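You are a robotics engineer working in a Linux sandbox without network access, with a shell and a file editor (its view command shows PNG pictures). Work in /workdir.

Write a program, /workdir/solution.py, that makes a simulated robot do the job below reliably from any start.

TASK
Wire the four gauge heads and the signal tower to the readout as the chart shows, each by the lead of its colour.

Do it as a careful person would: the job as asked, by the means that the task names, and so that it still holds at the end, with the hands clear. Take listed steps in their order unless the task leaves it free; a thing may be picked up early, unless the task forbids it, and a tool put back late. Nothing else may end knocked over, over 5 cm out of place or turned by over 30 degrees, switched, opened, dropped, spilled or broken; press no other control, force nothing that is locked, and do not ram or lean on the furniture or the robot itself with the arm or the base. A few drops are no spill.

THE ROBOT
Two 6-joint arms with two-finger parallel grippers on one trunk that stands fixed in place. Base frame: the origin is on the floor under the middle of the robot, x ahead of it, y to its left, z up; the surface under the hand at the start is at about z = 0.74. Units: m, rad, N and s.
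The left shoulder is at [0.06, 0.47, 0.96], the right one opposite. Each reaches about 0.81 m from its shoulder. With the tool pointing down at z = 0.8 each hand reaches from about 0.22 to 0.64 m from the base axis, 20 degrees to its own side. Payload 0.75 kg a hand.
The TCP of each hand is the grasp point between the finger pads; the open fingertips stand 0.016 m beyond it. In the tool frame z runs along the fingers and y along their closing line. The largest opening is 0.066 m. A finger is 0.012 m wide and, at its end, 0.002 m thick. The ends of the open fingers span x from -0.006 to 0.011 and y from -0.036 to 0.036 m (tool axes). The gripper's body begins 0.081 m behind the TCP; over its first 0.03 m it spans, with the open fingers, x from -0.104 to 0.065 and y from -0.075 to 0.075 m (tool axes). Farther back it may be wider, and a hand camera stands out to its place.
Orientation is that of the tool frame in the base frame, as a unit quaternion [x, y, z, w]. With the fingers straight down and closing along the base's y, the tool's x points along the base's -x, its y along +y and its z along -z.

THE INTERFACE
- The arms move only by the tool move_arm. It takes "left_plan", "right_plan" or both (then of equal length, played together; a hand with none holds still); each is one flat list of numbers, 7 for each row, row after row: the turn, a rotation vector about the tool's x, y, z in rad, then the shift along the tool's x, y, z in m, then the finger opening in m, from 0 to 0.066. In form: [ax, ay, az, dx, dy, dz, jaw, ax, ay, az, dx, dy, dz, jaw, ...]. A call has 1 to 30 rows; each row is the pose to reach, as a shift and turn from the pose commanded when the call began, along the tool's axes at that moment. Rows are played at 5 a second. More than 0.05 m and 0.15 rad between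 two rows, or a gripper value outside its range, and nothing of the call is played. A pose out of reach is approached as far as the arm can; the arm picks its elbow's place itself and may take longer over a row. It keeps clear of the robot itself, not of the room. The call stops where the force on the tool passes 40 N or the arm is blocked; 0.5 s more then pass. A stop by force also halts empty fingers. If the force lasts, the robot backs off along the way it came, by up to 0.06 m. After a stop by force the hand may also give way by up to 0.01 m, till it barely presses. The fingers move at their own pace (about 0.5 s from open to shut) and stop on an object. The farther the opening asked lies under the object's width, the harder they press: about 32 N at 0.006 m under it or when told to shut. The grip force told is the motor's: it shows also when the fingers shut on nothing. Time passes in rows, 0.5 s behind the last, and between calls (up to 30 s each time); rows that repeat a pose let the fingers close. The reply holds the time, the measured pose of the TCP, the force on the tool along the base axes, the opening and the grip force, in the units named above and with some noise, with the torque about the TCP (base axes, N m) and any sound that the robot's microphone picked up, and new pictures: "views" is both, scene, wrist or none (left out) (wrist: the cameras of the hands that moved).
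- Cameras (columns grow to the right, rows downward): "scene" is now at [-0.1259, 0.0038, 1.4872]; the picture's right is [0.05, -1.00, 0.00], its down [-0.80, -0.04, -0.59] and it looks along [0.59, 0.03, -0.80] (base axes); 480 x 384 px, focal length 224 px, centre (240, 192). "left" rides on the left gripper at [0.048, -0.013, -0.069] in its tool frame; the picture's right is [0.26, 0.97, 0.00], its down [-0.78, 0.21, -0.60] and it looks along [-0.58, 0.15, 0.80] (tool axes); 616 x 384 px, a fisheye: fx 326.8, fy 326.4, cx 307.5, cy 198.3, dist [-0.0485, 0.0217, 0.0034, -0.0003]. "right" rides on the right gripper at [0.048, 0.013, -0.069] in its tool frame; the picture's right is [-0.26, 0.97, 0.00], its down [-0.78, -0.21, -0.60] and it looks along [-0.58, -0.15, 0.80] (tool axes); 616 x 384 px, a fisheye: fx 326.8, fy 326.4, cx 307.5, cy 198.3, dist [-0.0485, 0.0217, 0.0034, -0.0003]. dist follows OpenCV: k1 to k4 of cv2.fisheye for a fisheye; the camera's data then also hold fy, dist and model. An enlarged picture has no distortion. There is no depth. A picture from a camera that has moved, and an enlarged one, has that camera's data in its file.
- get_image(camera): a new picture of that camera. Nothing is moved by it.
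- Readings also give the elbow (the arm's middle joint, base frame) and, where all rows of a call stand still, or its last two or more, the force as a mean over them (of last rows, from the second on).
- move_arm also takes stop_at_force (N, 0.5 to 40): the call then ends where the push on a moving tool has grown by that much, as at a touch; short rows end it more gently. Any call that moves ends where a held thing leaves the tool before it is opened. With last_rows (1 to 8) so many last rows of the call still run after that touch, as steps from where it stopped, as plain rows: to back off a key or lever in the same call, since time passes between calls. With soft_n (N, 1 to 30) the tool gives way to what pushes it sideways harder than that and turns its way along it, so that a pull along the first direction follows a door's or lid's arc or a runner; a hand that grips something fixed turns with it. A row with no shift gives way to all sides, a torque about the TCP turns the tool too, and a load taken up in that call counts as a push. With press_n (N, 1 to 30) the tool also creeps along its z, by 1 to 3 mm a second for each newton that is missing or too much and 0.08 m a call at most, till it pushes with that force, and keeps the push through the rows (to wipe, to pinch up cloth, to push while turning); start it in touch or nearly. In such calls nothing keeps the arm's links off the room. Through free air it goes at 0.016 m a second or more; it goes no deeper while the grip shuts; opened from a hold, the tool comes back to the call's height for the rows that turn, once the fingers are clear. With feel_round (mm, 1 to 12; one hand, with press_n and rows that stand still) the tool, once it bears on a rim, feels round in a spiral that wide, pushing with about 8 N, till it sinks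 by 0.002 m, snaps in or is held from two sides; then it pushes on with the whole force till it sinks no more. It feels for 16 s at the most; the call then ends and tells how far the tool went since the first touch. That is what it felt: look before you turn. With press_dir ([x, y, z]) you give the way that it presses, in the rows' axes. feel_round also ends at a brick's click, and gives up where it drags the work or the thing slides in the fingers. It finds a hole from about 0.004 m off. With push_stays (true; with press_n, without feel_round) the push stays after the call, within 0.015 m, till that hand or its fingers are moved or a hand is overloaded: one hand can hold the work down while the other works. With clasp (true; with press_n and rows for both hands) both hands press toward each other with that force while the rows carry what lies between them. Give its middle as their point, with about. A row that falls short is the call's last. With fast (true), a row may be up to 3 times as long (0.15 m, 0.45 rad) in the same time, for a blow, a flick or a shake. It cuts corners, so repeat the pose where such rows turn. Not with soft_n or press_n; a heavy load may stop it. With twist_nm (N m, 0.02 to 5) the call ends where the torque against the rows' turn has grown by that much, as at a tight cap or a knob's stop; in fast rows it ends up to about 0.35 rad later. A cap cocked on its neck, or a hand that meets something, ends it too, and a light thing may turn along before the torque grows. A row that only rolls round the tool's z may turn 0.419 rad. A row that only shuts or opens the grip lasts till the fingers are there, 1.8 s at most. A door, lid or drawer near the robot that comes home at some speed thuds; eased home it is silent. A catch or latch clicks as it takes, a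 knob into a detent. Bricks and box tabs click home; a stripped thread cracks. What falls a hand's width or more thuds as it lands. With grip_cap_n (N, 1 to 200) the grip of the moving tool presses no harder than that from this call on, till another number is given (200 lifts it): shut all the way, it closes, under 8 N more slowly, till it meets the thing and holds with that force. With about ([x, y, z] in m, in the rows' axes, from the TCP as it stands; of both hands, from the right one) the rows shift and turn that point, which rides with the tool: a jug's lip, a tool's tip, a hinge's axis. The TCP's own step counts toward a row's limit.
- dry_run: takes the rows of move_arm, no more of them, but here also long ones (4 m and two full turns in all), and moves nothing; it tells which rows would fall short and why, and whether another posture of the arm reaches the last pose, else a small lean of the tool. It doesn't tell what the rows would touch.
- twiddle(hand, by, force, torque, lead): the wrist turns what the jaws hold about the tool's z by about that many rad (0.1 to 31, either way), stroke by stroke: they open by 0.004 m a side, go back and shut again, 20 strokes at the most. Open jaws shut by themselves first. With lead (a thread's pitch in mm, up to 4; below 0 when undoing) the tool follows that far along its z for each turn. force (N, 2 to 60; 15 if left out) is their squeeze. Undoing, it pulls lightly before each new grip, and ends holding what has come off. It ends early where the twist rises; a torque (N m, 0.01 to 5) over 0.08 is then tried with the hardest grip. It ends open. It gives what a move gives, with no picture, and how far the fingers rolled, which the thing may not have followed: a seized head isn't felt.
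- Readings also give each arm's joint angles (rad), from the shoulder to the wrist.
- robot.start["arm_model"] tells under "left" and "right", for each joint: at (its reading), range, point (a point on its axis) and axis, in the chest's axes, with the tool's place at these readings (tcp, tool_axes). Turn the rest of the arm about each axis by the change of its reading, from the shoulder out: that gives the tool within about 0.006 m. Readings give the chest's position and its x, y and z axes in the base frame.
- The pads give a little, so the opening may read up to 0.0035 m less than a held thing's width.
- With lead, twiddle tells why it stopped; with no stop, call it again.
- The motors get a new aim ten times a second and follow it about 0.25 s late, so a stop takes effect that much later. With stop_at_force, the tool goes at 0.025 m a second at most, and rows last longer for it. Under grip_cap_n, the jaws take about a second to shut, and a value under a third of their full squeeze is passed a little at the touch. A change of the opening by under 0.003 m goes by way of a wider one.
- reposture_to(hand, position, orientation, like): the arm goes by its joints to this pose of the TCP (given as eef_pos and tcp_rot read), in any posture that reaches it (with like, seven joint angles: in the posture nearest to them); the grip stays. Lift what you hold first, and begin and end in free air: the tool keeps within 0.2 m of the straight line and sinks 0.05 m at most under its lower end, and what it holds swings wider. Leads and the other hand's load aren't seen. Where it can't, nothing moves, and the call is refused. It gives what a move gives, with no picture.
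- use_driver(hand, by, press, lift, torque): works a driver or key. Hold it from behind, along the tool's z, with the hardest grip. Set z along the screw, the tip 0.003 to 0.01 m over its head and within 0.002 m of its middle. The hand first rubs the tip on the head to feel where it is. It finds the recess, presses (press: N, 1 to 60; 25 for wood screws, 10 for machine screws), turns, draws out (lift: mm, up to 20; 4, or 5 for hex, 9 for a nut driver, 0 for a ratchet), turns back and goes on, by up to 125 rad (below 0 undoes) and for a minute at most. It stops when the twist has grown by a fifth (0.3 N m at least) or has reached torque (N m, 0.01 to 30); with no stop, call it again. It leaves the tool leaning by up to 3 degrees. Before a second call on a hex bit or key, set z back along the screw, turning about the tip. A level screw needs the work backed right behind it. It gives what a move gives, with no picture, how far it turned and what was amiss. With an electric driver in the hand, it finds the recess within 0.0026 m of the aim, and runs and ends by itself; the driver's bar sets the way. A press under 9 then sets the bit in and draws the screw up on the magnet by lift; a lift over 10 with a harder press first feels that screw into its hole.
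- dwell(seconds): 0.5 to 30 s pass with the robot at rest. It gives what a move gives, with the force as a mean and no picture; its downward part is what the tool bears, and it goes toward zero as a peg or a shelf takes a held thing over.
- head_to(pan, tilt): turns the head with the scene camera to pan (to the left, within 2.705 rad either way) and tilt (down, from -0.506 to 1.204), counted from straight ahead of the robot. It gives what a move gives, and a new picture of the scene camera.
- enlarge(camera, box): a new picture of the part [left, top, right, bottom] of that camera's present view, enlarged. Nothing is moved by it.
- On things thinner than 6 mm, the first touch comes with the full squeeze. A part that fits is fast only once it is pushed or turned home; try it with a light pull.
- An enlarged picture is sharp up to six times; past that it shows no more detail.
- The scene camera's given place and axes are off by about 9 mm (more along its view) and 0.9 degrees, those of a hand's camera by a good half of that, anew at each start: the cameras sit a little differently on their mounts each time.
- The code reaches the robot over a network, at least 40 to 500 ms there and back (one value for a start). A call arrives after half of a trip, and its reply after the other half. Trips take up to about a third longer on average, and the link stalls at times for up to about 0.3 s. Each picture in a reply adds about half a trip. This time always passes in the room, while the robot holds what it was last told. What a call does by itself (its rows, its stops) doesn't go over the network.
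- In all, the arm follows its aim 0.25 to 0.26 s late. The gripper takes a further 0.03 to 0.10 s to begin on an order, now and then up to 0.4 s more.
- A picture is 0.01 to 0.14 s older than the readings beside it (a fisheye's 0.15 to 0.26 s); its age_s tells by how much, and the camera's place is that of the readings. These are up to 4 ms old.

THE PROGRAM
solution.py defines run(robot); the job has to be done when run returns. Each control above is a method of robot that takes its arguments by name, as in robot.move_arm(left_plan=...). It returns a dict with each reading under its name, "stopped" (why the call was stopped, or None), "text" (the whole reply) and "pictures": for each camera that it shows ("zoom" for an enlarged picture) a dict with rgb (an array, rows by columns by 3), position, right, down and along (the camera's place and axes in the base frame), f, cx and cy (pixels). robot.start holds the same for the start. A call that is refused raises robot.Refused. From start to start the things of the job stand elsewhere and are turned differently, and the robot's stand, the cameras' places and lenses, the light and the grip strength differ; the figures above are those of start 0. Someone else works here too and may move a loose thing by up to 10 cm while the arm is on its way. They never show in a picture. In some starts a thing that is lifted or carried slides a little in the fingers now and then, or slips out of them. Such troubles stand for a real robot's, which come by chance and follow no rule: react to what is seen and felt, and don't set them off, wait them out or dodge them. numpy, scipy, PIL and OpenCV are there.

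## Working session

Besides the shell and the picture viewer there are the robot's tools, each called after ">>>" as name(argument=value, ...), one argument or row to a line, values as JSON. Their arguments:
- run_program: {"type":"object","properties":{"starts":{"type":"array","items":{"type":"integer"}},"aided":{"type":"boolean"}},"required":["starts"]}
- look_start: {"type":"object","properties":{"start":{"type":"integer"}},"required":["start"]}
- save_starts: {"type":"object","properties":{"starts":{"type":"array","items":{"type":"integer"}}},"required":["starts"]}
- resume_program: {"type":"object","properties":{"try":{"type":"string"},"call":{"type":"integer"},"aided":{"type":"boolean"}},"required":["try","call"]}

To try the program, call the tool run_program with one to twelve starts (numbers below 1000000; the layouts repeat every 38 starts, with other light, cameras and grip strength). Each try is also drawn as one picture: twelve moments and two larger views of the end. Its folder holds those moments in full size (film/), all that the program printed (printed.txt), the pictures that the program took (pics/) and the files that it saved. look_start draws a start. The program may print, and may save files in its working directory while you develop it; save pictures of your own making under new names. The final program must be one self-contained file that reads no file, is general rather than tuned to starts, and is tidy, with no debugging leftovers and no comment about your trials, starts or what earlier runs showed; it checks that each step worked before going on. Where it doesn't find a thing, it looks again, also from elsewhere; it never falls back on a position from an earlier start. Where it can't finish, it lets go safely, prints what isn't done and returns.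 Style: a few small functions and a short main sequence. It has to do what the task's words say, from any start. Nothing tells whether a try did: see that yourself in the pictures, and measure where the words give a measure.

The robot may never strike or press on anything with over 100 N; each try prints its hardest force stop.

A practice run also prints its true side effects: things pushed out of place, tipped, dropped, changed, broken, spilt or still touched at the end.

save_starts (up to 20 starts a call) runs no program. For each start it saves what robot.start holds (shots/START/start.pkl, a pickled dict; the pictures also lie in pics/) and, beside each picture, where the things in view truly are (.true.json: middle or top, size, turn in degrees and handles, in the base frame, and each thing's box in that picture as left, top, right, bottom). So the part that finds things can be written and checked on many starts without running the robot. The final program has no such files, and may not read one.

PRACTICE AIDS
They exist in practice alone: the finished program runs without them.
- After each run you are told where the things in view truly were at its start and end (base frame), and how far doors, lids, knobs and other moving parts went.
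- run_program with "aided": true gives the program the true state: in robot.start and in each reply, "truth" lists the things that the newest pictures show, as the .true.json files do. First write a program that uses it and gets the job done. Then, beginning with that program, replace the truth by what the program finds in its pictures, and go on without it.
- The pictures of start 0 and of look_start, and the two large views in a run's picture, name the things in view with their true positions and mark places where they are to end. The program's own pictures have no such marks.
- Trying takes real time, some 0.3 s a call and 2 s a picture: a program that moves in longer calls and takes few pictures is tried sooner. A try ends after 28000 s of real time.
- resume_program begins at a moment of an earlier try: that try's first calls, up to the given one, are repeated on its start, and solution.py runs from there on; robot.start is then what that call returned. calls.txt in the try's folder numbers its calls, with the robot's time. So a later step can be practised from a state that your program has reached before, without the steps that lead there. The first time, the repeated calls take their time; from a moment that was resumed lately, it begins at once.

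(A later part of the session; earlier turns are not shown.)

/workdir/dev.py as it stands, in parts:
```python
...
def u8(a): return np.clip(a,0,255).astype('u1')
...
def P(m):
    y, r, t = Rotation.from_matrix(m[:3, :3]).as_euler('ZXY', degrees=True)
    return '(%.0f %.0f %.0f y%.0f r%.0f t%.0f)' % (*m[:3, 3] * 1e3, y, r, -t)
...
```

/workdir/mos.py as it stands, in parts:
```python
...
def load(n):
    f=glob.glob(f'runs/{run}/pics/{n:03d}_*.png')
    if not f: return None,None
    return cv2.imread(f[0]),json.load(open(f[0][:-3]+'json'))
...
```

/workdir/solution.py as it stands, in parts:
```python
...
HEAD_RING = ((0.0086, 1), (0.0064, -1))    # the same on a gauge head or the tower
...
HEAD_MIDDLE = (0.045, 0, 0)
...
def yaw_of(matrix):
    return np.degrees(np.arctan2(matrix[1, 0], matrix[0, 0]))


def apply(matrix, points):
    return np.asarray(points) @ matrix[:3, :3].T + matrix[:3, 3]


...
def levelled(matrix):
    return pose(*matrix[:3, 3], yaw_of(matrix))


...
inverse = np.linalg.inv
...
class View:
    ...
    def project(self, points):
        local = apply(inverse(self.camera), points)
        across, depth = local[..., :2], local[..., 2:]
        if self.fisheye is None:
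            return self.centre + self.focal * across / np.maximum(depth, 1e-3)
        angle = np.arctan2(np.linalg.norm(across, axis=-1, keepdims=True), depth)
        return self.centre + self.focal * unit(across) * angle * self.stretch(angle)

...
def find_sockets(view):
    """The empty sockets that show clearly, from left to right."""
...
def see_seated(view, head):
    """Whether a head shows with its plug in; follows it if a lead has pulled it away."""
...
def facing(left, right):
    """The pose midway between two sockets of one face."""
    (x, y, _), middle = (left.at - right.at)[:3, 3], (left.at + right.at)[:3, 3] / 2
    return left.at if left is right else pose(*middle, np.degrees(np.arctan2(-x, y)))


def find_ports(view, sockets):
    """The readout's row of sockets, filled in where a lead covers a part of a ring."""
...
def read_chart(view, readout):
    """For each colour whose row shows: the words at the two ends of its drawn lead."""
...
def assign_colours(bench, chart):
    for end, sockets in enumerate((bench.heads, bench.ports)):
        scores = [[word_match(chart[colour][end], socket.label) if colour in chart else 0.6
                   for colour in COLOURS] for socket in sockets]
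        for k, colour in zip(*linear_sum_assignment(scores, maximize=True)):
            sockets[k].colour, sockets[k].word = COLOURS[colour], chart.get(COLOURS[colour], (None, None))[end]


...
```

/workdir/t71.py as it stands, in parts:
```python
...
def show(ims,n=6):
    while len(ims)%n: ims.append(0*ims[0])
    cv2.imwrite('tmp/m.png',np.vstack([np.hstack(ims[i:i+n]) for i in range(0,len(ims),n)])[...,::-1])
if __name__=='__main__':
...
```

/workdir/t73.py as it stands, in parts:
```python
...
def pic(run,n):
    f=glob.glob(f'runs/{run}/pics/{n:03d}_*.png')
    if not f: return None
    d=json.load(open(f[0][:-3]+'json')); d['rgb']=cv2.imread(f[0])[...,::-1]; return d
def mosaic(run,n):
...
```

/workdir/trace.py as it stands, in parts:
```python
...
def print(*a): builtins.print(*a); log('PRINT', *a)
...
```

>>> run_program(
  starts=[957537,278373,970204,791628,717763,367083,556119,547453,233579,852225],
)

```text
start 957537: the program ran to its end; ended at 647 s after 475 calls; force stops 0; side effects: none; picture: runs/044_start957537/film.png
truly, at the start (base frame, m): blue lead middle [0.268, -0.095, 0.743]; blue plug middle [0.284, 0.04, 0.747], turned 37.0 degrees; blue plug middle [0.326, 0.027, 0.747], turned -7.0 degrees; yellow lead middle [0.498, 0.29, 0.743]; yellow plug middle [0.442, 0.165, 0.747], turned -10.0 degrees; yellow plug middle [0.484, 0.154, 0.747], turned 162.0 degrees; green lead middle [0.378, -0.438, 0.743]; green plug middle [0.286, -0.338, 0.747], turned -152.0 degrees; green plug middle [0.322, -0.314, 0.747], turned 39.0 degrees; red lead middle [0.473, -0.198, 0.744]; red plug middle [0.409, -0.078, 0.747], turned 20.0 degrees; red plug middle [0.451, -0.063, 0.747], turned 19.0 degrees; black lead middle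 [0.485, -0.299, 0.744]; black plug middle [0.466, -0.164, 0.748], turned -165.0 degrees; black plug middle [0.51, -0.165, 0.747], turned 4.0 degrees; bore head middle [0.579, 0.122, 0.797], turned -109.0 degrees
truly, at the end (base frame, m): blue lead middle [0.456, 0.11, 0.758]; blue plug middle [0.59, 0.252, 0.77], turned -87.0 degrees; blue plug middle [0.545, -0.045, 0.77], turned -111.0 degrees; yellow lead middle [0.408, 0.081, 0.751]; yellow plug middle [0.549, 0.001, 0.77], turned 87.0 degrees; yellow plug middle [0.524, 0.142, 0.77], turned 62.0 degrees; green lead middle [0.443, -0.276, 0.774]; green plug middle [0.538, -0.137, 0.77], turned -82.0 degrees; green plug middle [0.523, -0.291, 0.77], turned 88.0 degrees; red lead middle [0.459, -0.258, 0.761]; red plug middle [0.521, -0.395, 0.771], turned -117.0 degrees; red plug middle [0.54, -0.091, 0.77], turned 84.0 degrees; black lead middle [0.46, -0.354, 0.755]; black plug middle [0.528, -0.491, 0.77], turned 79.0 degrees; black plug middle [0.533, -0.183, 0.77], turned 85.0 degrees; signal tower middle [0.586, -0.504, 0.814], turned -102.0 degrees
Looking again: the green plug cannot be pushed in as it is held.

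start 278373: the program ran to its end; ended at 501 s after 395 calls; force stops 0; side effects: none; picture: runs/044_start278373/film.png
truly, at the start (base frame, m): blue lead middle [0.27, 0.031, 0.743]; blue plug middle [0.243, 0.14, 0.747], turned -153.0 degrees; blue plug middle [0.281, 0.161, 0.747], turned 35.0 degrees; yellow lead middle [0.237, 0.413, 0.743]; yellow plug middle [0.247, 0.277, 0.747], turned 19.0 degrees; yellow plug middle [0.29, 0.287, 0.747], turned -169.0 degrees; green lead middle [0.304, -0.207, 0.744]; green plug middle [0.259, -0.077, 0.747], turned 12.0 degrees; green plug middle [0.302, -0.073, 0.747], turned 3.0 degrees; red lead middle [0.374, 0.113, 0.743]; red plug middle [0.341, 0.245, 0.747], turned 179.0 degrees; red plug middle [0.385, 0.249, 0.747], turned 178.0 degrees; black lead middle [0.334, -0.184, 0.743]; black plug middle [0.343, -0.048, 0.747], turned -1.0 degrees; black plug middle [0.386, -0.058, 0.747], turned 42.0 degrees; runout head middle [0.478, -0.076, 0.787], turned -80.0 degrees
truly, at the end (base frame, m): blue lead middle [0.361, 0.312, 0.754]; blue plug middle [0.48, 0.447, 0.771], turned -95.0 degrees; blue plug middle [0.467, 0.161, 0.77], turned -94.0 degrees; yellow lead middle [0.378, 0.295, 0.751]; yellow plug middle [0.507, 0.331, 0.77], turned -98.0 degrees; yellow plug middle [0.466, 0.207, 0.77], turned -84.0 degrees; green lead middle [0.318, 0.002, 0.753]; green plug middle [0.468, 0.069, 0.77], turned 90.0 degrees; green plug middle [0.422, -0.086, 0.77], turned -95.0 degrees; red lead middle [0.399, -0.045, 0.766]; red plug middle [0.521, -0.196, 0.769], turned 79.0 degrees; red plug middle [0.467, 0.115, 0.77], turned 94.0 degrees; black lead middle [0.408, -0.158, 0.759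]; black plug middle [0.487, -0.301, 0.77], turned -99.0 degrees; black plug middle [0.468, 0.023, 0.77], turned 91.0 degrees; thickness head middle [0.539, 0.446, 0.815], turned -92.0 degrees

start 970204: the program ran to its end; ended at 792 s after 526 calls; force stops 0; side effects: none; picture: runs/044_start970204/film.png
truly, at the start (base frame, m): blue lead middle [0.376, 0.072, 0.749]; blue plug middle [0.277, 0.163, 0.747], turned -145.0 degrees; blue plug middle [0.311, 0.189, 0.747], turned 40.0 degrees; yellow lead middle [0.417, 0.335, 0.743]; yellow plug middle [0.401, 0.199, 0.747], turned 7.0 degrees; yellow plug middle [0.444, 0.201, 0.747], turned 179.0 degrees; green lead middle [0.306, -0.344, 0.743]; green plug middle [0.27, -0.213, 0.747], turned -179.0 degrees; green plug middle [0.314, -0.208, 0.747], turned 12.0 degrees; red lead middle [0.373, -0.057, 0.743]; red plug middle [0.394, 0.078, 0.747], turned 157.0 degrees; red plug middle [0.435, 0.064, 0.747], turned 147.0 degrees; black lead middle [0.42, -0.337, 0.743]; black plug middle [0.39, -0.204, 0.747], turned 178.0 degrees; black plug middle [0.434, -0.202, 0.747], turned 9.0 degrees; runout head middle [0.53, -0.197, 0.787], turned -96.0 degrees
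truly, at the end (base frame, m): blue lead middle [0.434, 0.161, 0.766]; blue plug middle [0.481, 0.368, 0.77], turned -74.0 degrees; blue plug middle [0.517, 0.065, 0.77], turned 80.0 degrees; yellow lead middle [0.377, 0.15, 0.753]; yellow plug middle [0.527, 0.11, 0.77], turned 77.0 degrees; yellow plug middle [0.486, 0.224, 0.769], turned 109.0 degrees; green lead middle [0.362, -0.113, 0.755]; green plug middle [0.5, -0.026, 0.77], turned -100.0 degrees; green plug middle [0.472, -0.191, 0.77], turned 85.0 degrees; red lead middle [0.44, -0.1, 0.769]; red plug middle [0.509, 0.019, 0.77], turned 80.0 degrees; red plug middle [0.481, -0.31, 0.77], turned 95.0 degrees; black lead middle [0.5, -0.191, 0.784]; black plug middle [0.491, -0.07, 0.77], turned 79.0 degrees; thickness head middle [0.537, 0.383, 0.815], turned -75.0 degrees; flatness head middle [0.533, -0.336, 0.81], turned -114.0 degrees

start 791628: the program ran to its end; ended at 645 s after 450 calls; force stops 0; side effects: none; picture: runs/044_start791628/film.png
truly, at the start (base frame, m): blue lead middle [0.341, -0.094, 0.743]; blue plug middle [0.268, 0.022, 0.747], turned -162.0 degrees; blue plug middle [0.309, 0.039, 0.747], turned 34.0 degrees; yellow lead middle [0.404, 0.329, 0.743]; yellow plug middle [0.337, 0.21, 0.747], turned -16.0 degrees; yellow plug middle [0.377, 0.195, 0.747], turned 157.0 degrees; green lead middle [0.32, -0.339, 0.743]; green plug middle [0.305, -0.204, 0.747], turned 172.0 degrees; green plug middle [0.348, -0.206, 0.747], turned 2.0 degrees; red lead middle [0.431, -0.083, 0.743]; red plug middle [0.378, 0.043, 0.747], turned -173.0 degrees; red plug middle [0.421, 0.053, 0.747], turned -174.0 degrees; black lead middle [0.455, -0.373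, 0.743]; black plug middle [0.421, -0.248, 0.747], turned -164.0 degrees; black plug middle [0.463, -0.235, 0.747], turned 20.0 degrees; gauge readout middle [0.583, 0.014, 0.8], turned -90.0 degrees
truly, at the end (base frame, m): blue lead middle [0.502, 0.231, 0.771]; blue plug middle [0.63, 0.36, 0.77], turned -111.0 degrees; blue plug middle [0.511, 0.061, 0.77], turned -90.0 degrees; yellow lead middle [0.45, 0.103, 0.754]; yellow plug middle [0.511, 0.107, 0.77], turned -82.0 degrees; yellow plug middle [0.478, 0.212, 0.77], turned -90.0 degrees; green lead middle [0.39, -0.107, 0.754]; green plug middle [0.51, -0.031, 0.77], turned -87.0 degrees; red lead middle [0.454, -0.156, 0.762]; red plug middle [0.509, 0.015, 0.77], turned 96.0 degrees; black lead middle [0.464, -0.259, 0.753]; black plug middle [0.502, -0.4, 0.77], turned -96.0 degrees; black plug middle [0.51, -0.077, 0.77], turned -90.0 degrees; signal tower middle [0.56, -0.4, 0.814], turned -90.0 degrees
Looking again: the blue plug did not click.

start 717763: the program ran to its end; ended at 878 s after 541 calls; force stops 0; side effects: none; picture: runs/044_start717763/film.png
truly, at the start (base frame, m): blue lead middle [0.302, -0.028, 0.743]; blue plug middle [0.294, 0.108, 0.747], turned 169.0 degrees; blue plug middle [0.338, 0.103, 0.747], turned 5.0 degrees; yellow lead middle [0.478, 0.371, 0.743]; yellow plug middle [0.397, 0.261, 0.747], turned -21.0 degrees; yellow plug middle [0.436, 0.241, 0.747], turned 150.0 degrees; green lead middle [0.331, -0.341, 0.743]; green plug middle [0.305, -0.208, 0.747], turned 177.0 degrees; green plug middle [0.349, -0.206, 0.747], turned 7.0 degrees; red lead middle [0.409, -0.031, 0.743]; red plug middle [0.387, 0.103, 0.747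], turned 175.0 degrees; red plug middle [0.431, 0.103, 0.747], turned 173.0 degrees; black lead middle [0.455, -0.3, 0.743]; black plug middle [0.443, -0.172, 0.747], turned -174.0 degrees; black plug middle [0.486, -0.165, 0.747], turned 11.0 degrees; flatness head middle [0.546, -0.309, 0.81], turned -88.0 degrees
truly, at the end (base frame, m): blue lead middle [0.396, 0.179, 0.761]; blue plug middle [0.483, 0.055, 0.77], turned -102.0 degrees; blue plug middle [0.503, 0.306, 0.77], turned -84.0 degrees; yellow lead middle [0.344, 0.159, 0.752]; yellow plug middle [0.483, 0.1, 0.77], turned -87.0 degrees; yellow plug middle [0.466, 0.223, 0.77], turned 72.0 degrees; green lead middle [0.452, -0.171, 0.759]; green plug middle [0.521, -0.196, 0.77], turned -95.0 degrees; green plug middle [0.481, -0.038, 0.77], turned -110.0 degrees; red lead middle [0.417, -0.158, 0.77]; red plug middle [0.482, 0.008, 0.77], turned -96.0 degrees; red plug middle [0.49, -0.29, 0.77], turned 90.0 degrees; black lead middle [0.453, -0.25, 0.759]; black plug middle [0.48, -0.083, 0.77], turned 86.0 degrees; thickness head middle [0.559, 0.323, 0.815], turned -74.0 degrees; flatness head middle [0.548, -0.289, 0.81], turned -88.0 degrees
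Looking again: the green plug did not click.

start 367083: the program ran to its end; ended at 749 s after 498 calls; force stops 0; side effects: none; picture: runs/044_start367083/film.png
truly, at the start (base frame, m): blue lead middle [0.266, -0.032, 0.743]; blue plug middle [0.311, 0.097, 0.747], turned -29.0 degrees; blue plug middle [0.35, 0.075, 0.747], turned -29.0 degrees; yellow lead middle [0.443, 0.411, 0.743]; yellow plug middle [0.413, 0.277, 0.747], turned 2.0 degrees; yellow plug middle [0.457, 0.275, 0.747], turned 174.0 degrees; green lead middle [0.298, -0.302, 0.743]; green plug middle [0.264, -0.17, 0.747], turned -180.0 degrees; green plug middle [0.307, -0.166, 0.747], turned 11.0 degrees; red lead middle [0.453, 0.063, 0.743]; red plug middle [0.367, 0.169, 0.747], turned -156.0 degrees; red plug middle [0.406, 0.19, 0.747], turned -158.0 degrees; black lead middle [0.423, -0.264, 0.743]; black plug middle [0.378, -0.136, 0.747], turned -175.0 degrees; black plug middle [0.421, -0.128, 0.747], turned 16.0 degrees; bore head middle [0.549, 0.269, 0.797], turned -92.0 degrees
truly, at the end (base frame, m): blue lead middle [0.434, 0.264, 0.758]; blue plug middle [0.546, 0.424, 0.771], turned -88.0 degrees; blue plug middle [0.541, 0.112, 0.77], turned 122.0 degrees; yellow lead middle [0.392, 0.192, 0.752]; yellow plug middle [0.546, 0.157, 0.77], turned -93.0 degrees; yellow plug middle [0.492, 0.271, 0.77], turned 81.0 degrees; green lead middle [0.39, -0.082, 0.76]; green plug middle [0.529, 0.02, 0.77], turned 88.0 degrees; green plug middle [0.472, -0.135, 0.77], turned -85.0 degrees; red lead middle [0.435, -0.066, 0.765]; red plug middle [0.48, -0.228, 0.77], turned 71.0 degrees; red plug middle [0.534, 0.066, 0.77], turned -97.0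 degrees; black lead middle [0.494, -0.195, 0.775]; thickness head middle [0.602, 0.437, 0.815], turned -77.0 degrees; bore head middle [0.549, 0.269, 0.797], turned -92.0 degrees; flatness head middle [0.536, -0.244, 0.81], turned -106.0 degrees
Looking again: the black plug cannot be pushed in as it is held.

start 556119: the program ran to its end; ended at 667 s after 426 calls; force stops 0; side effects: none; picture: runs/044_start556119/film.png
truly, at the start (base frame, m): blue lead middle [0.228, -0.044, 0.743]; blue plug middle [0.244, 0.091, 0.747], turned 159.0 degrees; blue plug middle [0.286, 0.079, 0.747], turned -5.0 degrees; yellow lead middle [0.379, 0.314, 0.743]; yellow plug middle [0.394, 0.179, 0.747], turned 21.0 degrees; yellow plug middle [0.436, 0.19, 0.747], turned -167.0 degrees; green lead middle [0.336, -0.456, 0.745]; green plug middle [0.31, -0.322, 0.747], turned -177.0 degrees; green plug middle [0.353, -0.322, 0.748], turned -173.0 degrees; red lead middle [0.375, -0.077, 0.743]; red plug middle [0.333, 0.053, 0.747], turned -177.0 degrees; red plug middle [0.377, 0.059, 0.747], turned -179.0 degrees; black lead middle [0.342, -0.363, 0.743]; black plug middle [0.383, -0.233, 0.747], turned 149.0 degrees; black plug middle [0.423, -0.253, 0.747], turned 139.0 degrees; gauge readout middle [0.56, -0.048, 0.8], turned -96.0 degrees
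truly, at the end (base frame, m): blue lead middle [0.371, 0.162, 0.757]; blue plug middle [0.462, 0.314, 0.77], turned -101.0 degrees; blue plug middle [0.492, 0.006, 0.77], turned 94.0 degrees; yellow lead middle [0.365, 0.137, 0.753]; yellow plug middle [0.497, 0.051, 0.77], turned -91.0 degrees; yellow plug middle [0.49, 0.196, 0.77], turned 39.0 degrees; green lead middle [0.352, -0.145, 0.754]; green plug middle [0.453, -0.233, 0.77], turned -106.0 degrees; green plug middle [0.483, -0.086, 0.77], turned 84.0 degrees; red lead middle [0.394, -0.195, 0.764]; red plug middle [0.489, -0.36, 0.77], turned -92.0 degrees; red plug middle [0.487, -0.04, 0.77], turned -99.0 degrees; black lead middle [0.357, -0.286, 0.752]; black plug middle [0.478, -0.132, 0.77], turned -93.0 degrees; black plug middle [0.434, -0.458, 0.77], turned 92.0 degrees; signal tower middle [0.492, -0.454, 0.814], turned -86.0 degrees
Looking again: the red plug cannot be pushed in as it is held.

start 547453: the program ran to its end; ended at 703 s after 507 calls; force stops 0; side effects: none; picture: runs/044_start547453/film.png
truly, at the start (base frame, m): blue lead middle [0.321, -0.088, 0.743]; blue plug middle [0.266, 0.036, 0.747], turned -172.0 degrees; blue plug middle [0.308, 0.047, 0.747], turned 36.0 degrees; yellow lead middle [0.523, 0.406, 0.743]; yellow plug middle [0.452, 0.289, 0.747], turned -17.0 degrees; yellow plug middle [0.492, 0.273, 0.747], turned 155.0 degrees; green lead middle [0.335, -0.286, 0.743]; green plug middle [0.295, -0.155, 0.747], turned 172.0 degrees; green plug middle [0.339, -0.15, 0.747], turned 11.0 degrees; red lead middle [0.447, -0.038, 0.743]; red plug middle [0.399, 0.08, 0.747], turned -155.0 degrees; red plug middle [0.438, 0.101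, 0.747], turned -163.0 degrees; black lead middle [0.375, -0.356, 0.744]; black plug middle [0.415, -0.228, 0.747], turned 160.0 degrees; black plug middle [0.457, -0.244, 0.748], turned 152.0 degrees; runout head middle [0.564, -0.197, 0.787], turned -87.0 degrees
truly, at the end (base frame, m): blue lead middle [0.406, 0.23, 0.757]; blue plug middle [0.537, 0.369, 0.77], turned -108.0 degrees; blue plug middle [0.48, 0.058, 0.77], turned 95.0 degrees; yellow lead middle [0.389, 0.19, 0.752]; yellow plug middle [0.483, 0.103, 0.77], turned -92.0 degrees; yellow plug middle [0.542, 0.207, 0.77], turned 98.0 degrees; green lead middle [0.446, -0.166, 0.755]; green plug middle [0.507, -0.2, 0.77], turned -97.0 degrees; green plug middle [0.474, -0.034, 0.77], turned -93.0 degrees; red lead middle [0.383, -0.152, 0.76]; red plug middle [0.487, -0.312, 0.77], turned 96.0 degrees; red plug middle [0.477, 0.012, 0.77], turned -95.0 degrees; black lead middle [0.4, -0.252, 0.756]; black plug middle [0.471, -0.08, 0.77], turned 86.0 degrees; black plug middle [0.5, -0.405, 0.77], turned 89.0 degrees; signal tower middle [0.559, -0.408, 0.814], turned -92.0 degrees
Looking again: the right arm fell short (stopped in row 12 (right hand): the held thing left the tool; the commanded pose is now the measured one).
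Looking again: the red plug did not click.

start 233579: the program ran to its end; ended at 528 s after 390 calls; force stops 0; side effects: none; picture: runs/044_start233579/film.png
truly, at the start (base frame, m): blue lead middle [0.319, -0.029, 0.743]; blue plug middle [0.309, 0.072, 0.747], turned -176.0 degrees; blue plug middle [0.353, 0.077, 0.747], turned 12.0 degrees; yellow lead middle [0.355, 0.324, 0.743]; yellow plug middle [0.306, 0.196, 0.747], turned -7.0 degrees; yellow plug middle [0.349, 0.187, 0.747], turned 165.0 degrees; green lead middle [0.292, -0.246, 0.743]; green plug middle [0.3, -0.106, 0.748], turned 157.0 degrees; green plug middle [0.343, -0.124, 0.747], turned -7.0 degrees; red lead middle [0.465, -0.049, 0.743]; red plug middle [0.405, 0.073, 0.747], turned 59.0 degrees; red plug middle [0.448, 0.086, 0.747], turned -164.0 degrees; black lead middle [0.368, -0.262, 0.743]; black plug middle [0.385, -0.135, 0.747], turned 157.0 degrees; black plug middle [0.432, -0.133, 0.747], turned 153.0 degrees; runout head middle [0.528, -0.142, 0.787], turned -95.0 degrees
truly, at the end (base frame, m): blue lead middle [0.391, 0.242, 0.751]; blue plug middle [0.484, 0.39, 0.77], turned 118.0 degrees; blue plug middle [0.511, 0.106, 0.77], turned 100.0 degrees; yellow lead middle [0.426, 0.28, 0.755]; yellow plug middle [0.486, 0.284, 0.77], turned -87.0 degrees; yellow plug middle [0.515, 0.152, 0.77], turned -92.0 degrees; green lead middle [0.413, -0.105, 0.778]; green plug middle [0.501, 0.014, 0.77], turned 86.0 degrees; green plug middle [0.469, -0.137, 0.771], turned -108.0 degrees; red lead middle [0.467, -0.106, 0.758]; red plug middle [0.503, -0.243, 0.771], turned 105.0 degrees; red plug middle [0.505, 0.06, 0.77], turned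 86.0 degrees; black lead middle [0.434, -0.207, 0.758]; black plug middle [0.505, -0.357, 0.77], turned -91.0 degrees; black plug middle [0.496, -0.031, 0.77], turned 86.0 degrees; thickness head middle [0.539, 0.406, 0.815], turned -75.0 degrees

start 852225: the program ran to its end; ended at 933 s after 658 calls; force stops 0; side effects: none; picture: runs/044_start852225/film.png
truly, at the start (base frame, m): blue lead middle [0.279, 0.095, 0.743]; blue plug middle [0.225, 0.22, 0.747], turned -170.0 degrees; blue plug middle [0.267, 0.231, 0.747], turned 26.0 degrees; yellow lead middle [0.35, 0.414, 0.743]; yellow plug middle [0.311, 0.283, 0.747], turned -2.0 degrees; yellow plug middle [0.354, 0.277, 0.747], turned 170.0 degrees; green lead middle [0.222, -0.226, 0.743]; green plug middle [0.223, -0.09, 0.747], turned 166.0 degrees; green plug middle [0.266, -0.097, 0.747], turned -4.0 degrees; red lead middle [0.398, -0.001, 0.743]; red plug middle [0.402, 0.112, 0.747], turned -163.0 degrees; red plug middle [0.443, 0.128, 0.747], turned -171.0 degrees; black lead middle [0.439, -0.161, 0.743]; black plug middle [0.421, -0.045, 0.747], turned -155.0 degrees; black plug middle [0.46, -0.025, 0.747], turned 30.0 degrees; flatness head middle [0.493, -0.26, 0.81], turned -91.0 degrees
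truly, at the end (base frame, m): blue lead middle [0.358, 0.228, 0.754]; blue plug middle [0.49, 0.102, 0.77], turned 94.0 degrees; yellow lead middle [0.345, 0.188, 0.753]; yellow plug middle [0.49, 0.148, 0.77], turned -85.0 degrees; yellow plug middle [0.459, 0.271, 0.77], turned -66.0 degrees; green lead middle [0.357, -0.07, 0.752]; green plug middle [0.491, 0.01, 0.77], turned -86.0 degrees; green plug middle [0.482, -0.143, 0.77], turned -88.0 degrees; red lead middle [0.413, -0.089, 0.763]; red plug middle [0.491, 0.056, 0.77], turned 94.0 degrees; red plug middle [0.453, -0.235, 0.77], turned 87.0 degrees; black lead middle [0.424, -0.192, 0.769]; black plug middle [0.494, -0.036, 0.77], turned 92.0 degrees; thickness head middle [0.49, 0.43, 0.815], turned -60.0 degrees; bore head middle [0.512, 0.293, 0.797], turned -67.0 degrees; flatness head middle [0.51, -0.238, 0.81], turned -93.0 degrees
Looking again: the green plug cannot be pushed in as it is held.
```

```bash
cd /workdir && cat > t75.py <<'E'
from t73 import *
import re
ims=[]
for d in sorted(glob.glob('runs/044_*')):
    run=d[5:]; ns=sorted(int(re.search(r'(\d+)_scene',f)[1]) for f in glob.glob(d+'/pics/*_scene.png'))
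    v0,v1=mosaic(run,ns[2]),mosaic(run,ns[-1])
    S=find_sockets(v0); ports=find_ports(v0,S); chart=read_chart(v0,levelled(facing(ports[0],ports[-1])))
    class B: pass
    b=B(); b.ports=ports; b.heads=[s for s in S if s.ring is HEAD_RING]; assign_colours(b,chart)
    out=[]
    for h in b.heads:
        a=h.at.copy(); r=see_seated(v1,h); c=inverse(a)@h.at
        out.append('%s:%s'%(h.colour,'%.0fmm/%.0fdeg'%(1e3*np.linalg.norm(apply(c,HEAD_MIDDLE)-HEAD_MIDDLE),yaw_of(c)) if r else '?'))
    print(run,'empty at end',len(find_sockets(v1)),out,flush=True)
    x,y=v1.project(ports[2].at[:3,3]).astype(int)
    im=u8((np.clip(v1.rgb,0,255)/np.percentile(v1.rgb,98))**0.7*255); im=cv2.copyMakeBorder(im,300,300,300,300,0)[y+300-170:y+300+160,x+300-490:x+300+510].copy()
    cv2.putText(im,run[9:],(5,20),0,0.7,(255,255,0),2); ims.append(im)
cv2.imwrite('tmp/m.png',np.vstack([np.hstack(ims[i:i+2]) for i in range(0,10,2)])[...,::-1])
E
python3 t75.py; cmp solution.py runs/044_start852225/solution.py && echo same
```

```text
044_start233579 empty at end 0 ['blue:0mm/-0deg', 'yellow:0mm/0deg', 'green:0mm/0deg', 'red:0mm/0deg', 'black:0mm/0deg']
044_start278373 empty at end 0 ['blue:0mm/0deg', 'yellow:0mm/0deg', 'green:0mm/0deg', 'red:0mm/-0deg', 'black:0mm/0deg']
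044_start367083 empty at end 1 ['blue:0mm/0deg', 'yellow:0mm/-0deg', 'green:0mm/-0deg', 'black:?', 'red:29mm/-16deg']
044_start547453 empty at end 0 ['blue:0mm/-0deg', 'yellow:0mm/0deg', 'green:0mm/0deg', 'red:0mm/0deg', 'black:0mm/0deg']
044_start556119 empty at end 0 ['blue:0mm/0deg', 'yellow:0mm/0deg', 'green:0mm/-0deg', 'red:0mm/-0deg', 'black:0mm/-0deg']
044_start717763 empty at end 0 ['blue:45mm/-1deg', 'yellow:0mm/-0deg', 'green:0mm/-0deg', 'red:20mm/-1deg']
044_start791628 empty at end 0 ['blue:0mm/0deg', 'yellow:0mm/-0deg', 'green:0mm/-0deg', 'red:0mm/0deg', 'black:0mm/-0deg']
044_start852225 empty at end 0 ['blue:0mm/0deg', 'yellow:0mm/0deg', 'green:0mm/0deg', 'red:29mm/-1deg']
044_start957537 empty at end 0 ['blue:0mm/-0deg', 'yellow:0mm/-0deg', 'green:0mm/0deg', 'red:0mm/0deg', 'black:0mm/0deg']
044_start970204 empty at end 0 ['blue:0mm/-0deg', 'yellow:0mm/-0deg', 'green:0mm/0deg', 'black:31mm/4deg', 'red:38mm/-26deg']
same
```

View /workdir/tmp/m.png

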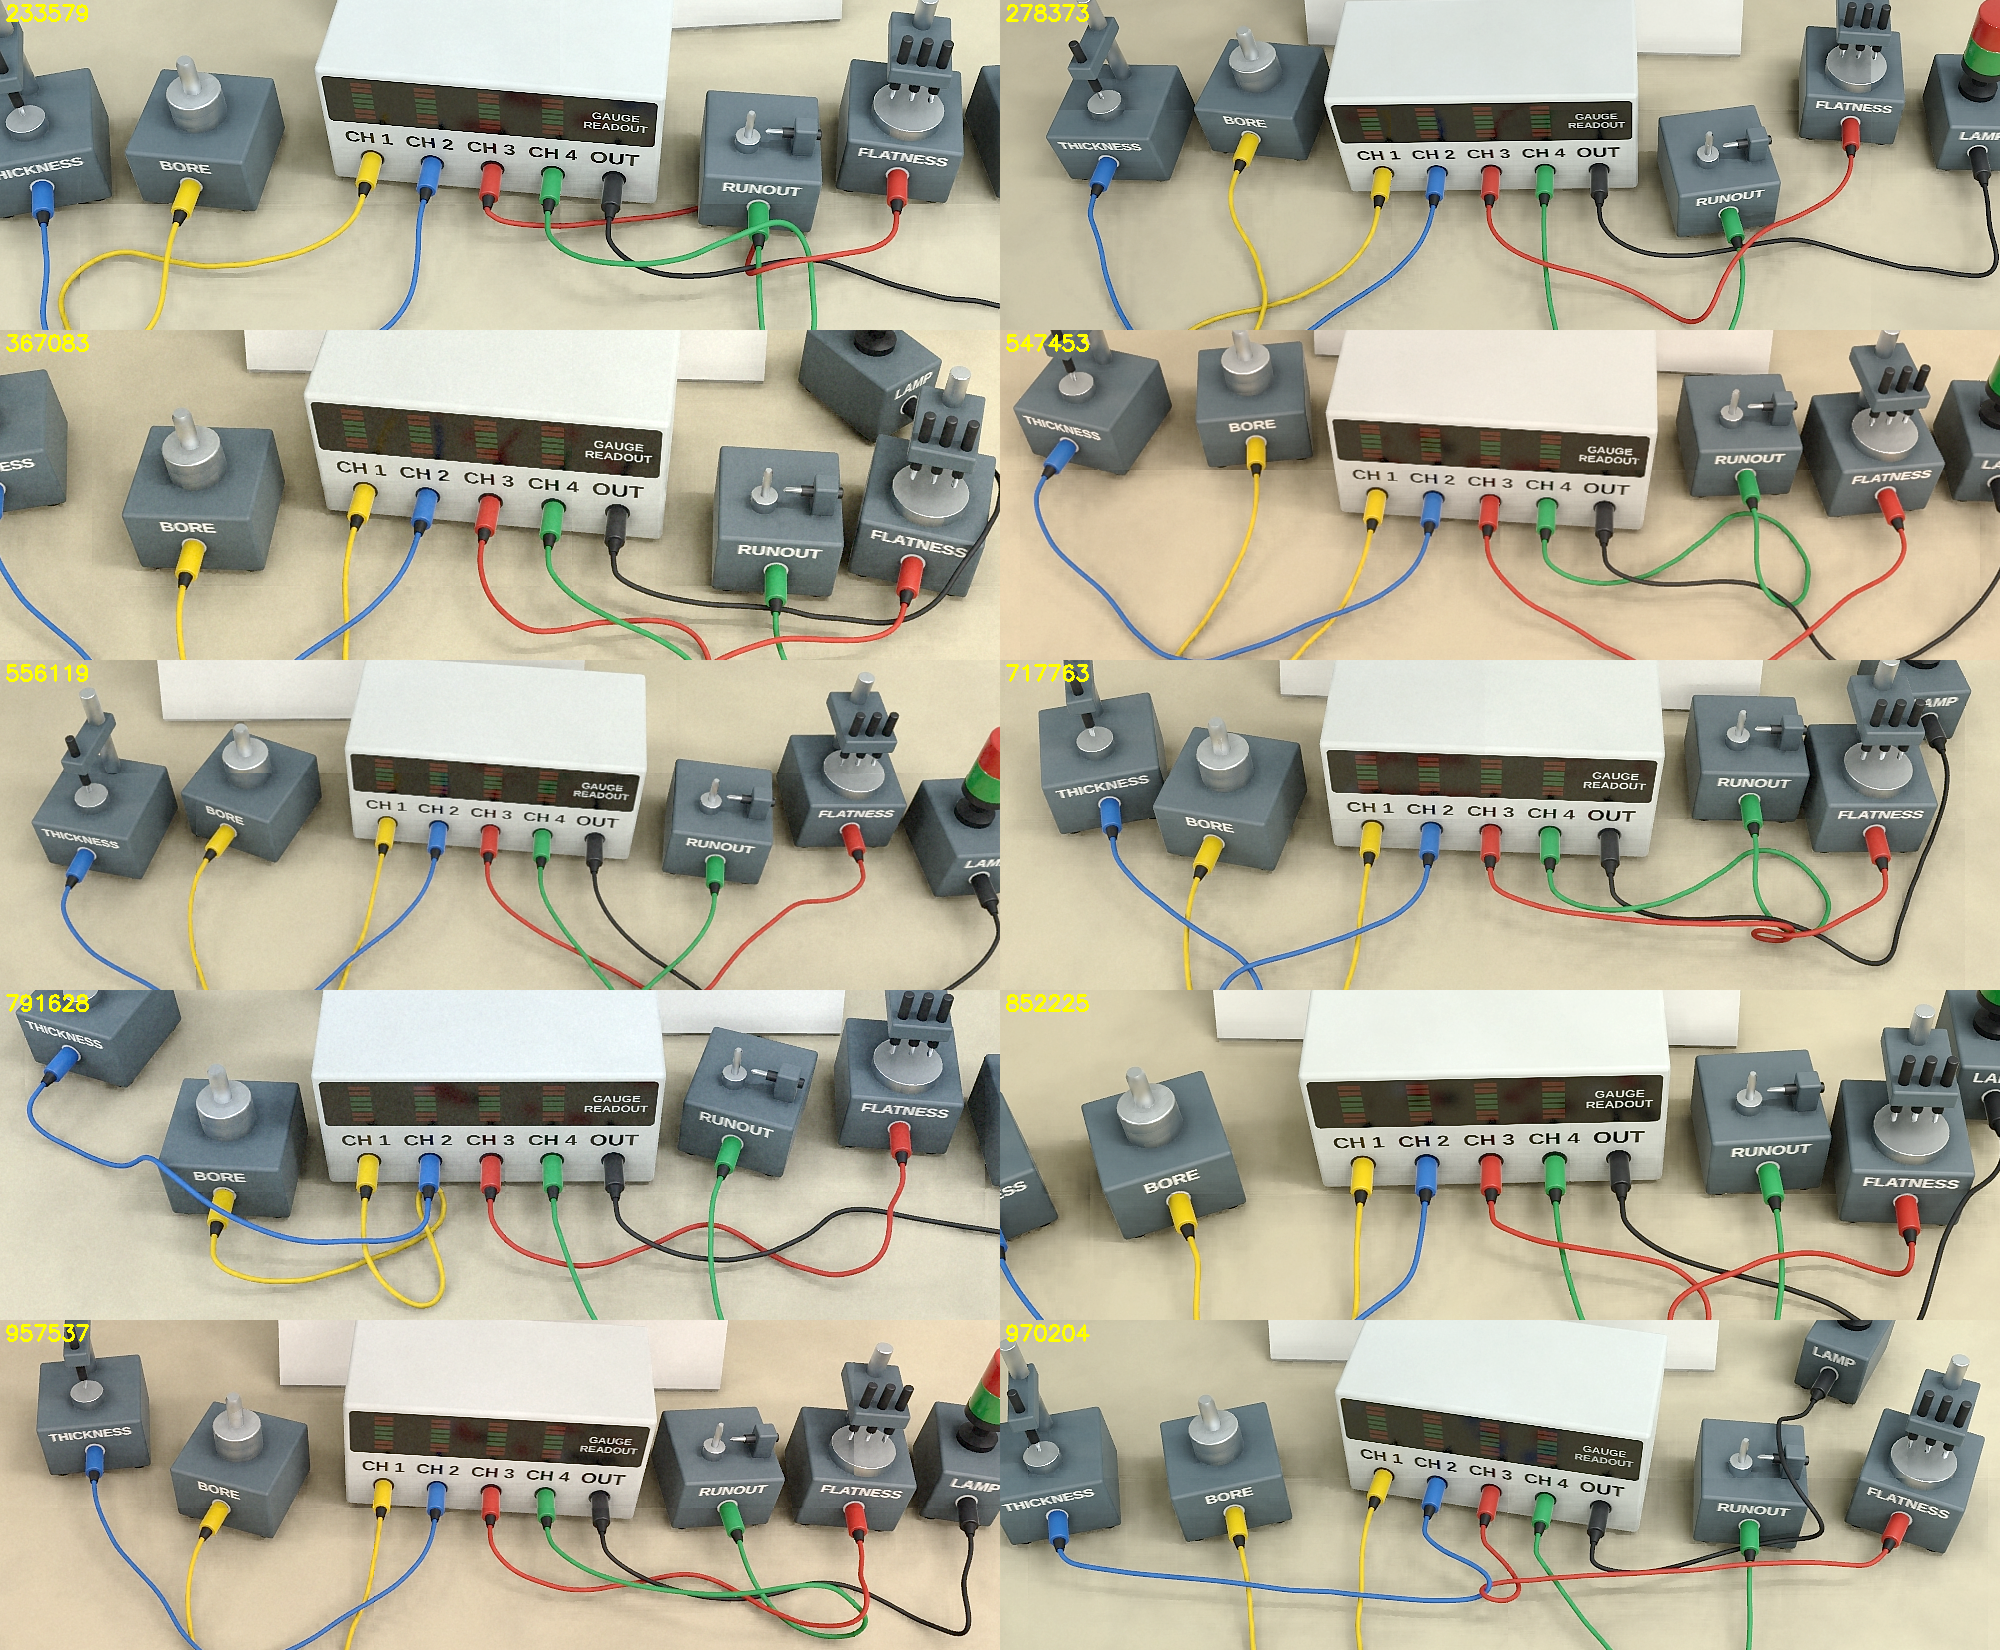

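```bash
cd /workdir && cat > t76.py <<'E'
from t73 import *
import re
ims=[]
def crop(v,p,r=150):
    x,y=v.project(np.array(p)).astype(int); im=u8((np.clip(v.rgb,0,255)/np.percentile(v.rgb,98))**0.6*255)
    return cv2.resize(cv2.copyMakeBorder(im,300,300,300,300,0)[y+300-r:y+300+r,x+300-r:x+300+r],(480,480))
for run,ps in (('044_start367083',[(0.62,-0.25,0.78)]),('044_start852225',[(0.44,0.41,0.78),(0.53,-0.31,0.78)])):
    ns=sorted(int(re.search(r'(\d+)_scene',f)[1]) for f in glob.glob('runs/'+run+'/pics/*_scene.png'))
    v0,v1=mosaic(run,ns[2]),mosaic(run,ns[-1]); S=find_sockets(v1); print(run,[(len(s.ring),P(s.at)) for s in S],[(len(s.ring),P(s.at)) for s in find_sockets(v0)])
    if S: ims+=[crop(v1,S[0].at[:3,3],60),crop(v0,ps[0])]
    ims+=[crop(v1,p) for p in ps]
    if S:
        z=[n for n in range(ns[3],ns[-1]) if (f:=glob.glob(f'runs/{run}/pics/{n:03d}_zoom.json')) and (p:=json.load(open(f[0]))['position'])[2]<0.87 and p[0]>0.5 and p[1]<-0.2]
        print(z); ims.append(cv2.resize(u8((pic(run,z[-1])['rgb']/255)**0.6*280),(480,480)))
cv2.imwrite('tmp/m.png',np.vstack([np.hstack(ims[i:i+3]) for i in range(0,6,3)])[...,::-1])
E
python3 t76.py; cat runs/044_start547453/printed.txt
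```

```text
044_start367083 [(2, '(560 -22 770 y-7 r0 t-0)')] [(2, '(560 428 770 y14 r0 t-0)'), (2, '(504 269 770 y-1 r0 t-0)'), (1, '(559 153 770 y-7 r0 t-0)'), (1, '(553 106 770 y-7 r0 t-0)'), (1, '(548 60 770 y-7 r0 t-0)'), (1, '(542 13 770 y-7 r0 t-0)'), (1, '(536 -33 770 y-7 r0 t-0)'), (2, '(481 -143 770 y-5 r0 t-0)'), (2, '(650 -263 770 y36 r0 t-0)'), (2, '(511 -265 770 y-1 r0 t-0)')]
[222, 224]
044_start852225 [] [(2, '(448 401 770 y29 r0 t-0)'), (2, '(469 270 770 y22 r0 t-0)'), (1, '(502 142 770 y1 r0 t-0)'), (1, '(504 96 770 y1 r0 t-0)'), (1, '(505 50 770 y1 r0 t-0)'), (1, '(507 3 770 y1 r0 t-0)'), (1, '(508 -43 770 y1 r0 t-0)'), (2, '(498 -151 770 y3 r0 t-0)'), (2, '(450 -270 770 y-2 r0 t-0)')]
Looking again: the right arm fell short (stopped in row 12 (right hand): the held thing left the tool; the commanded pose is now the measured one).
Looking again: the red plug did not click.
```

View /workdir/tmp/m.png

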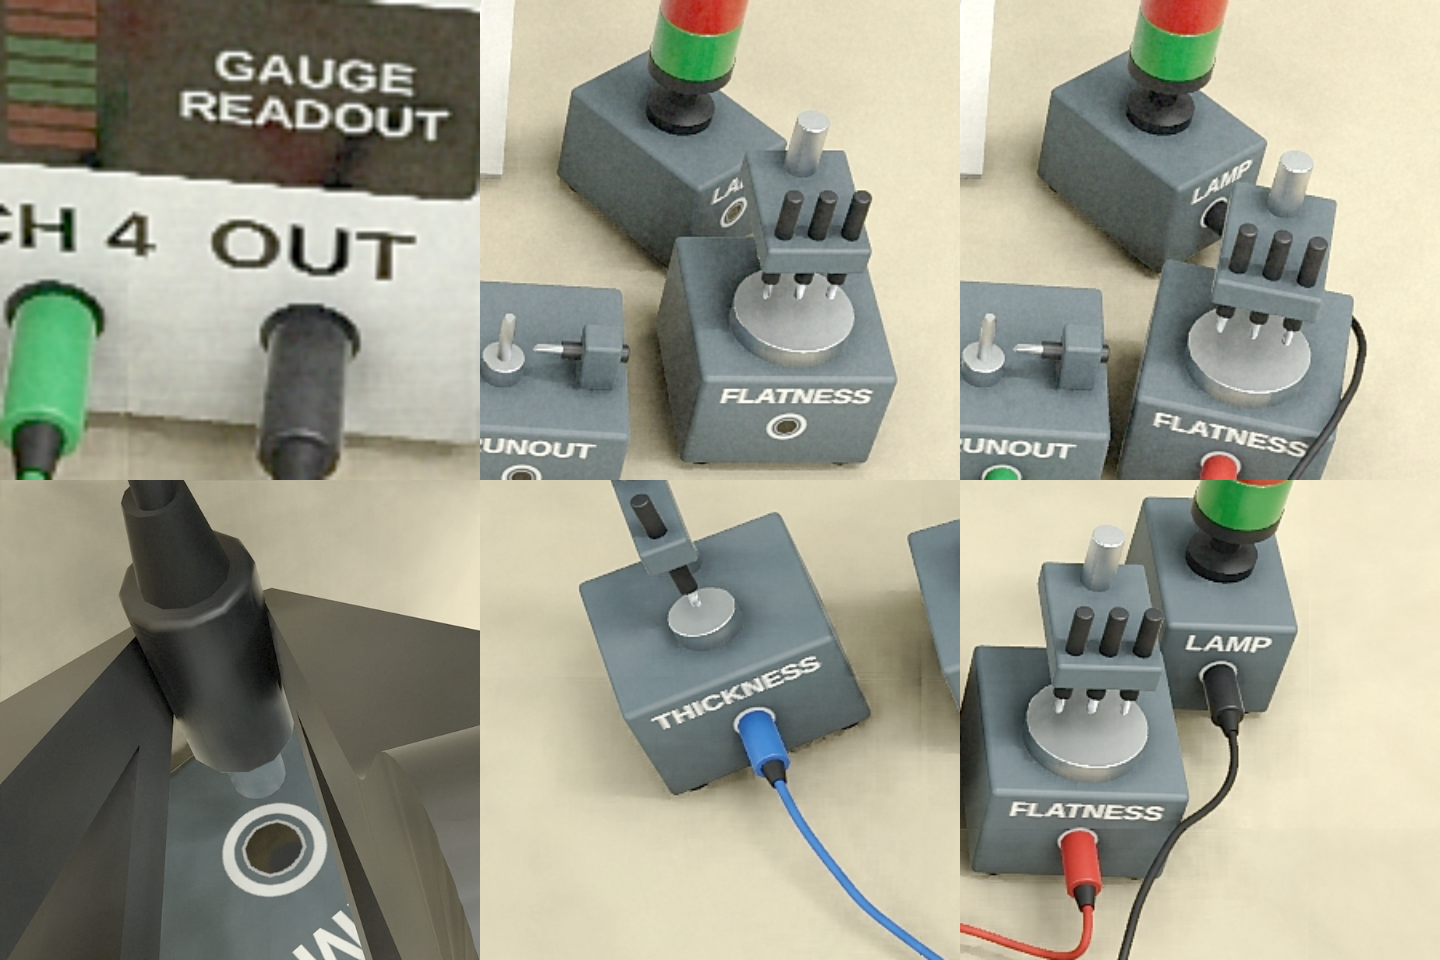

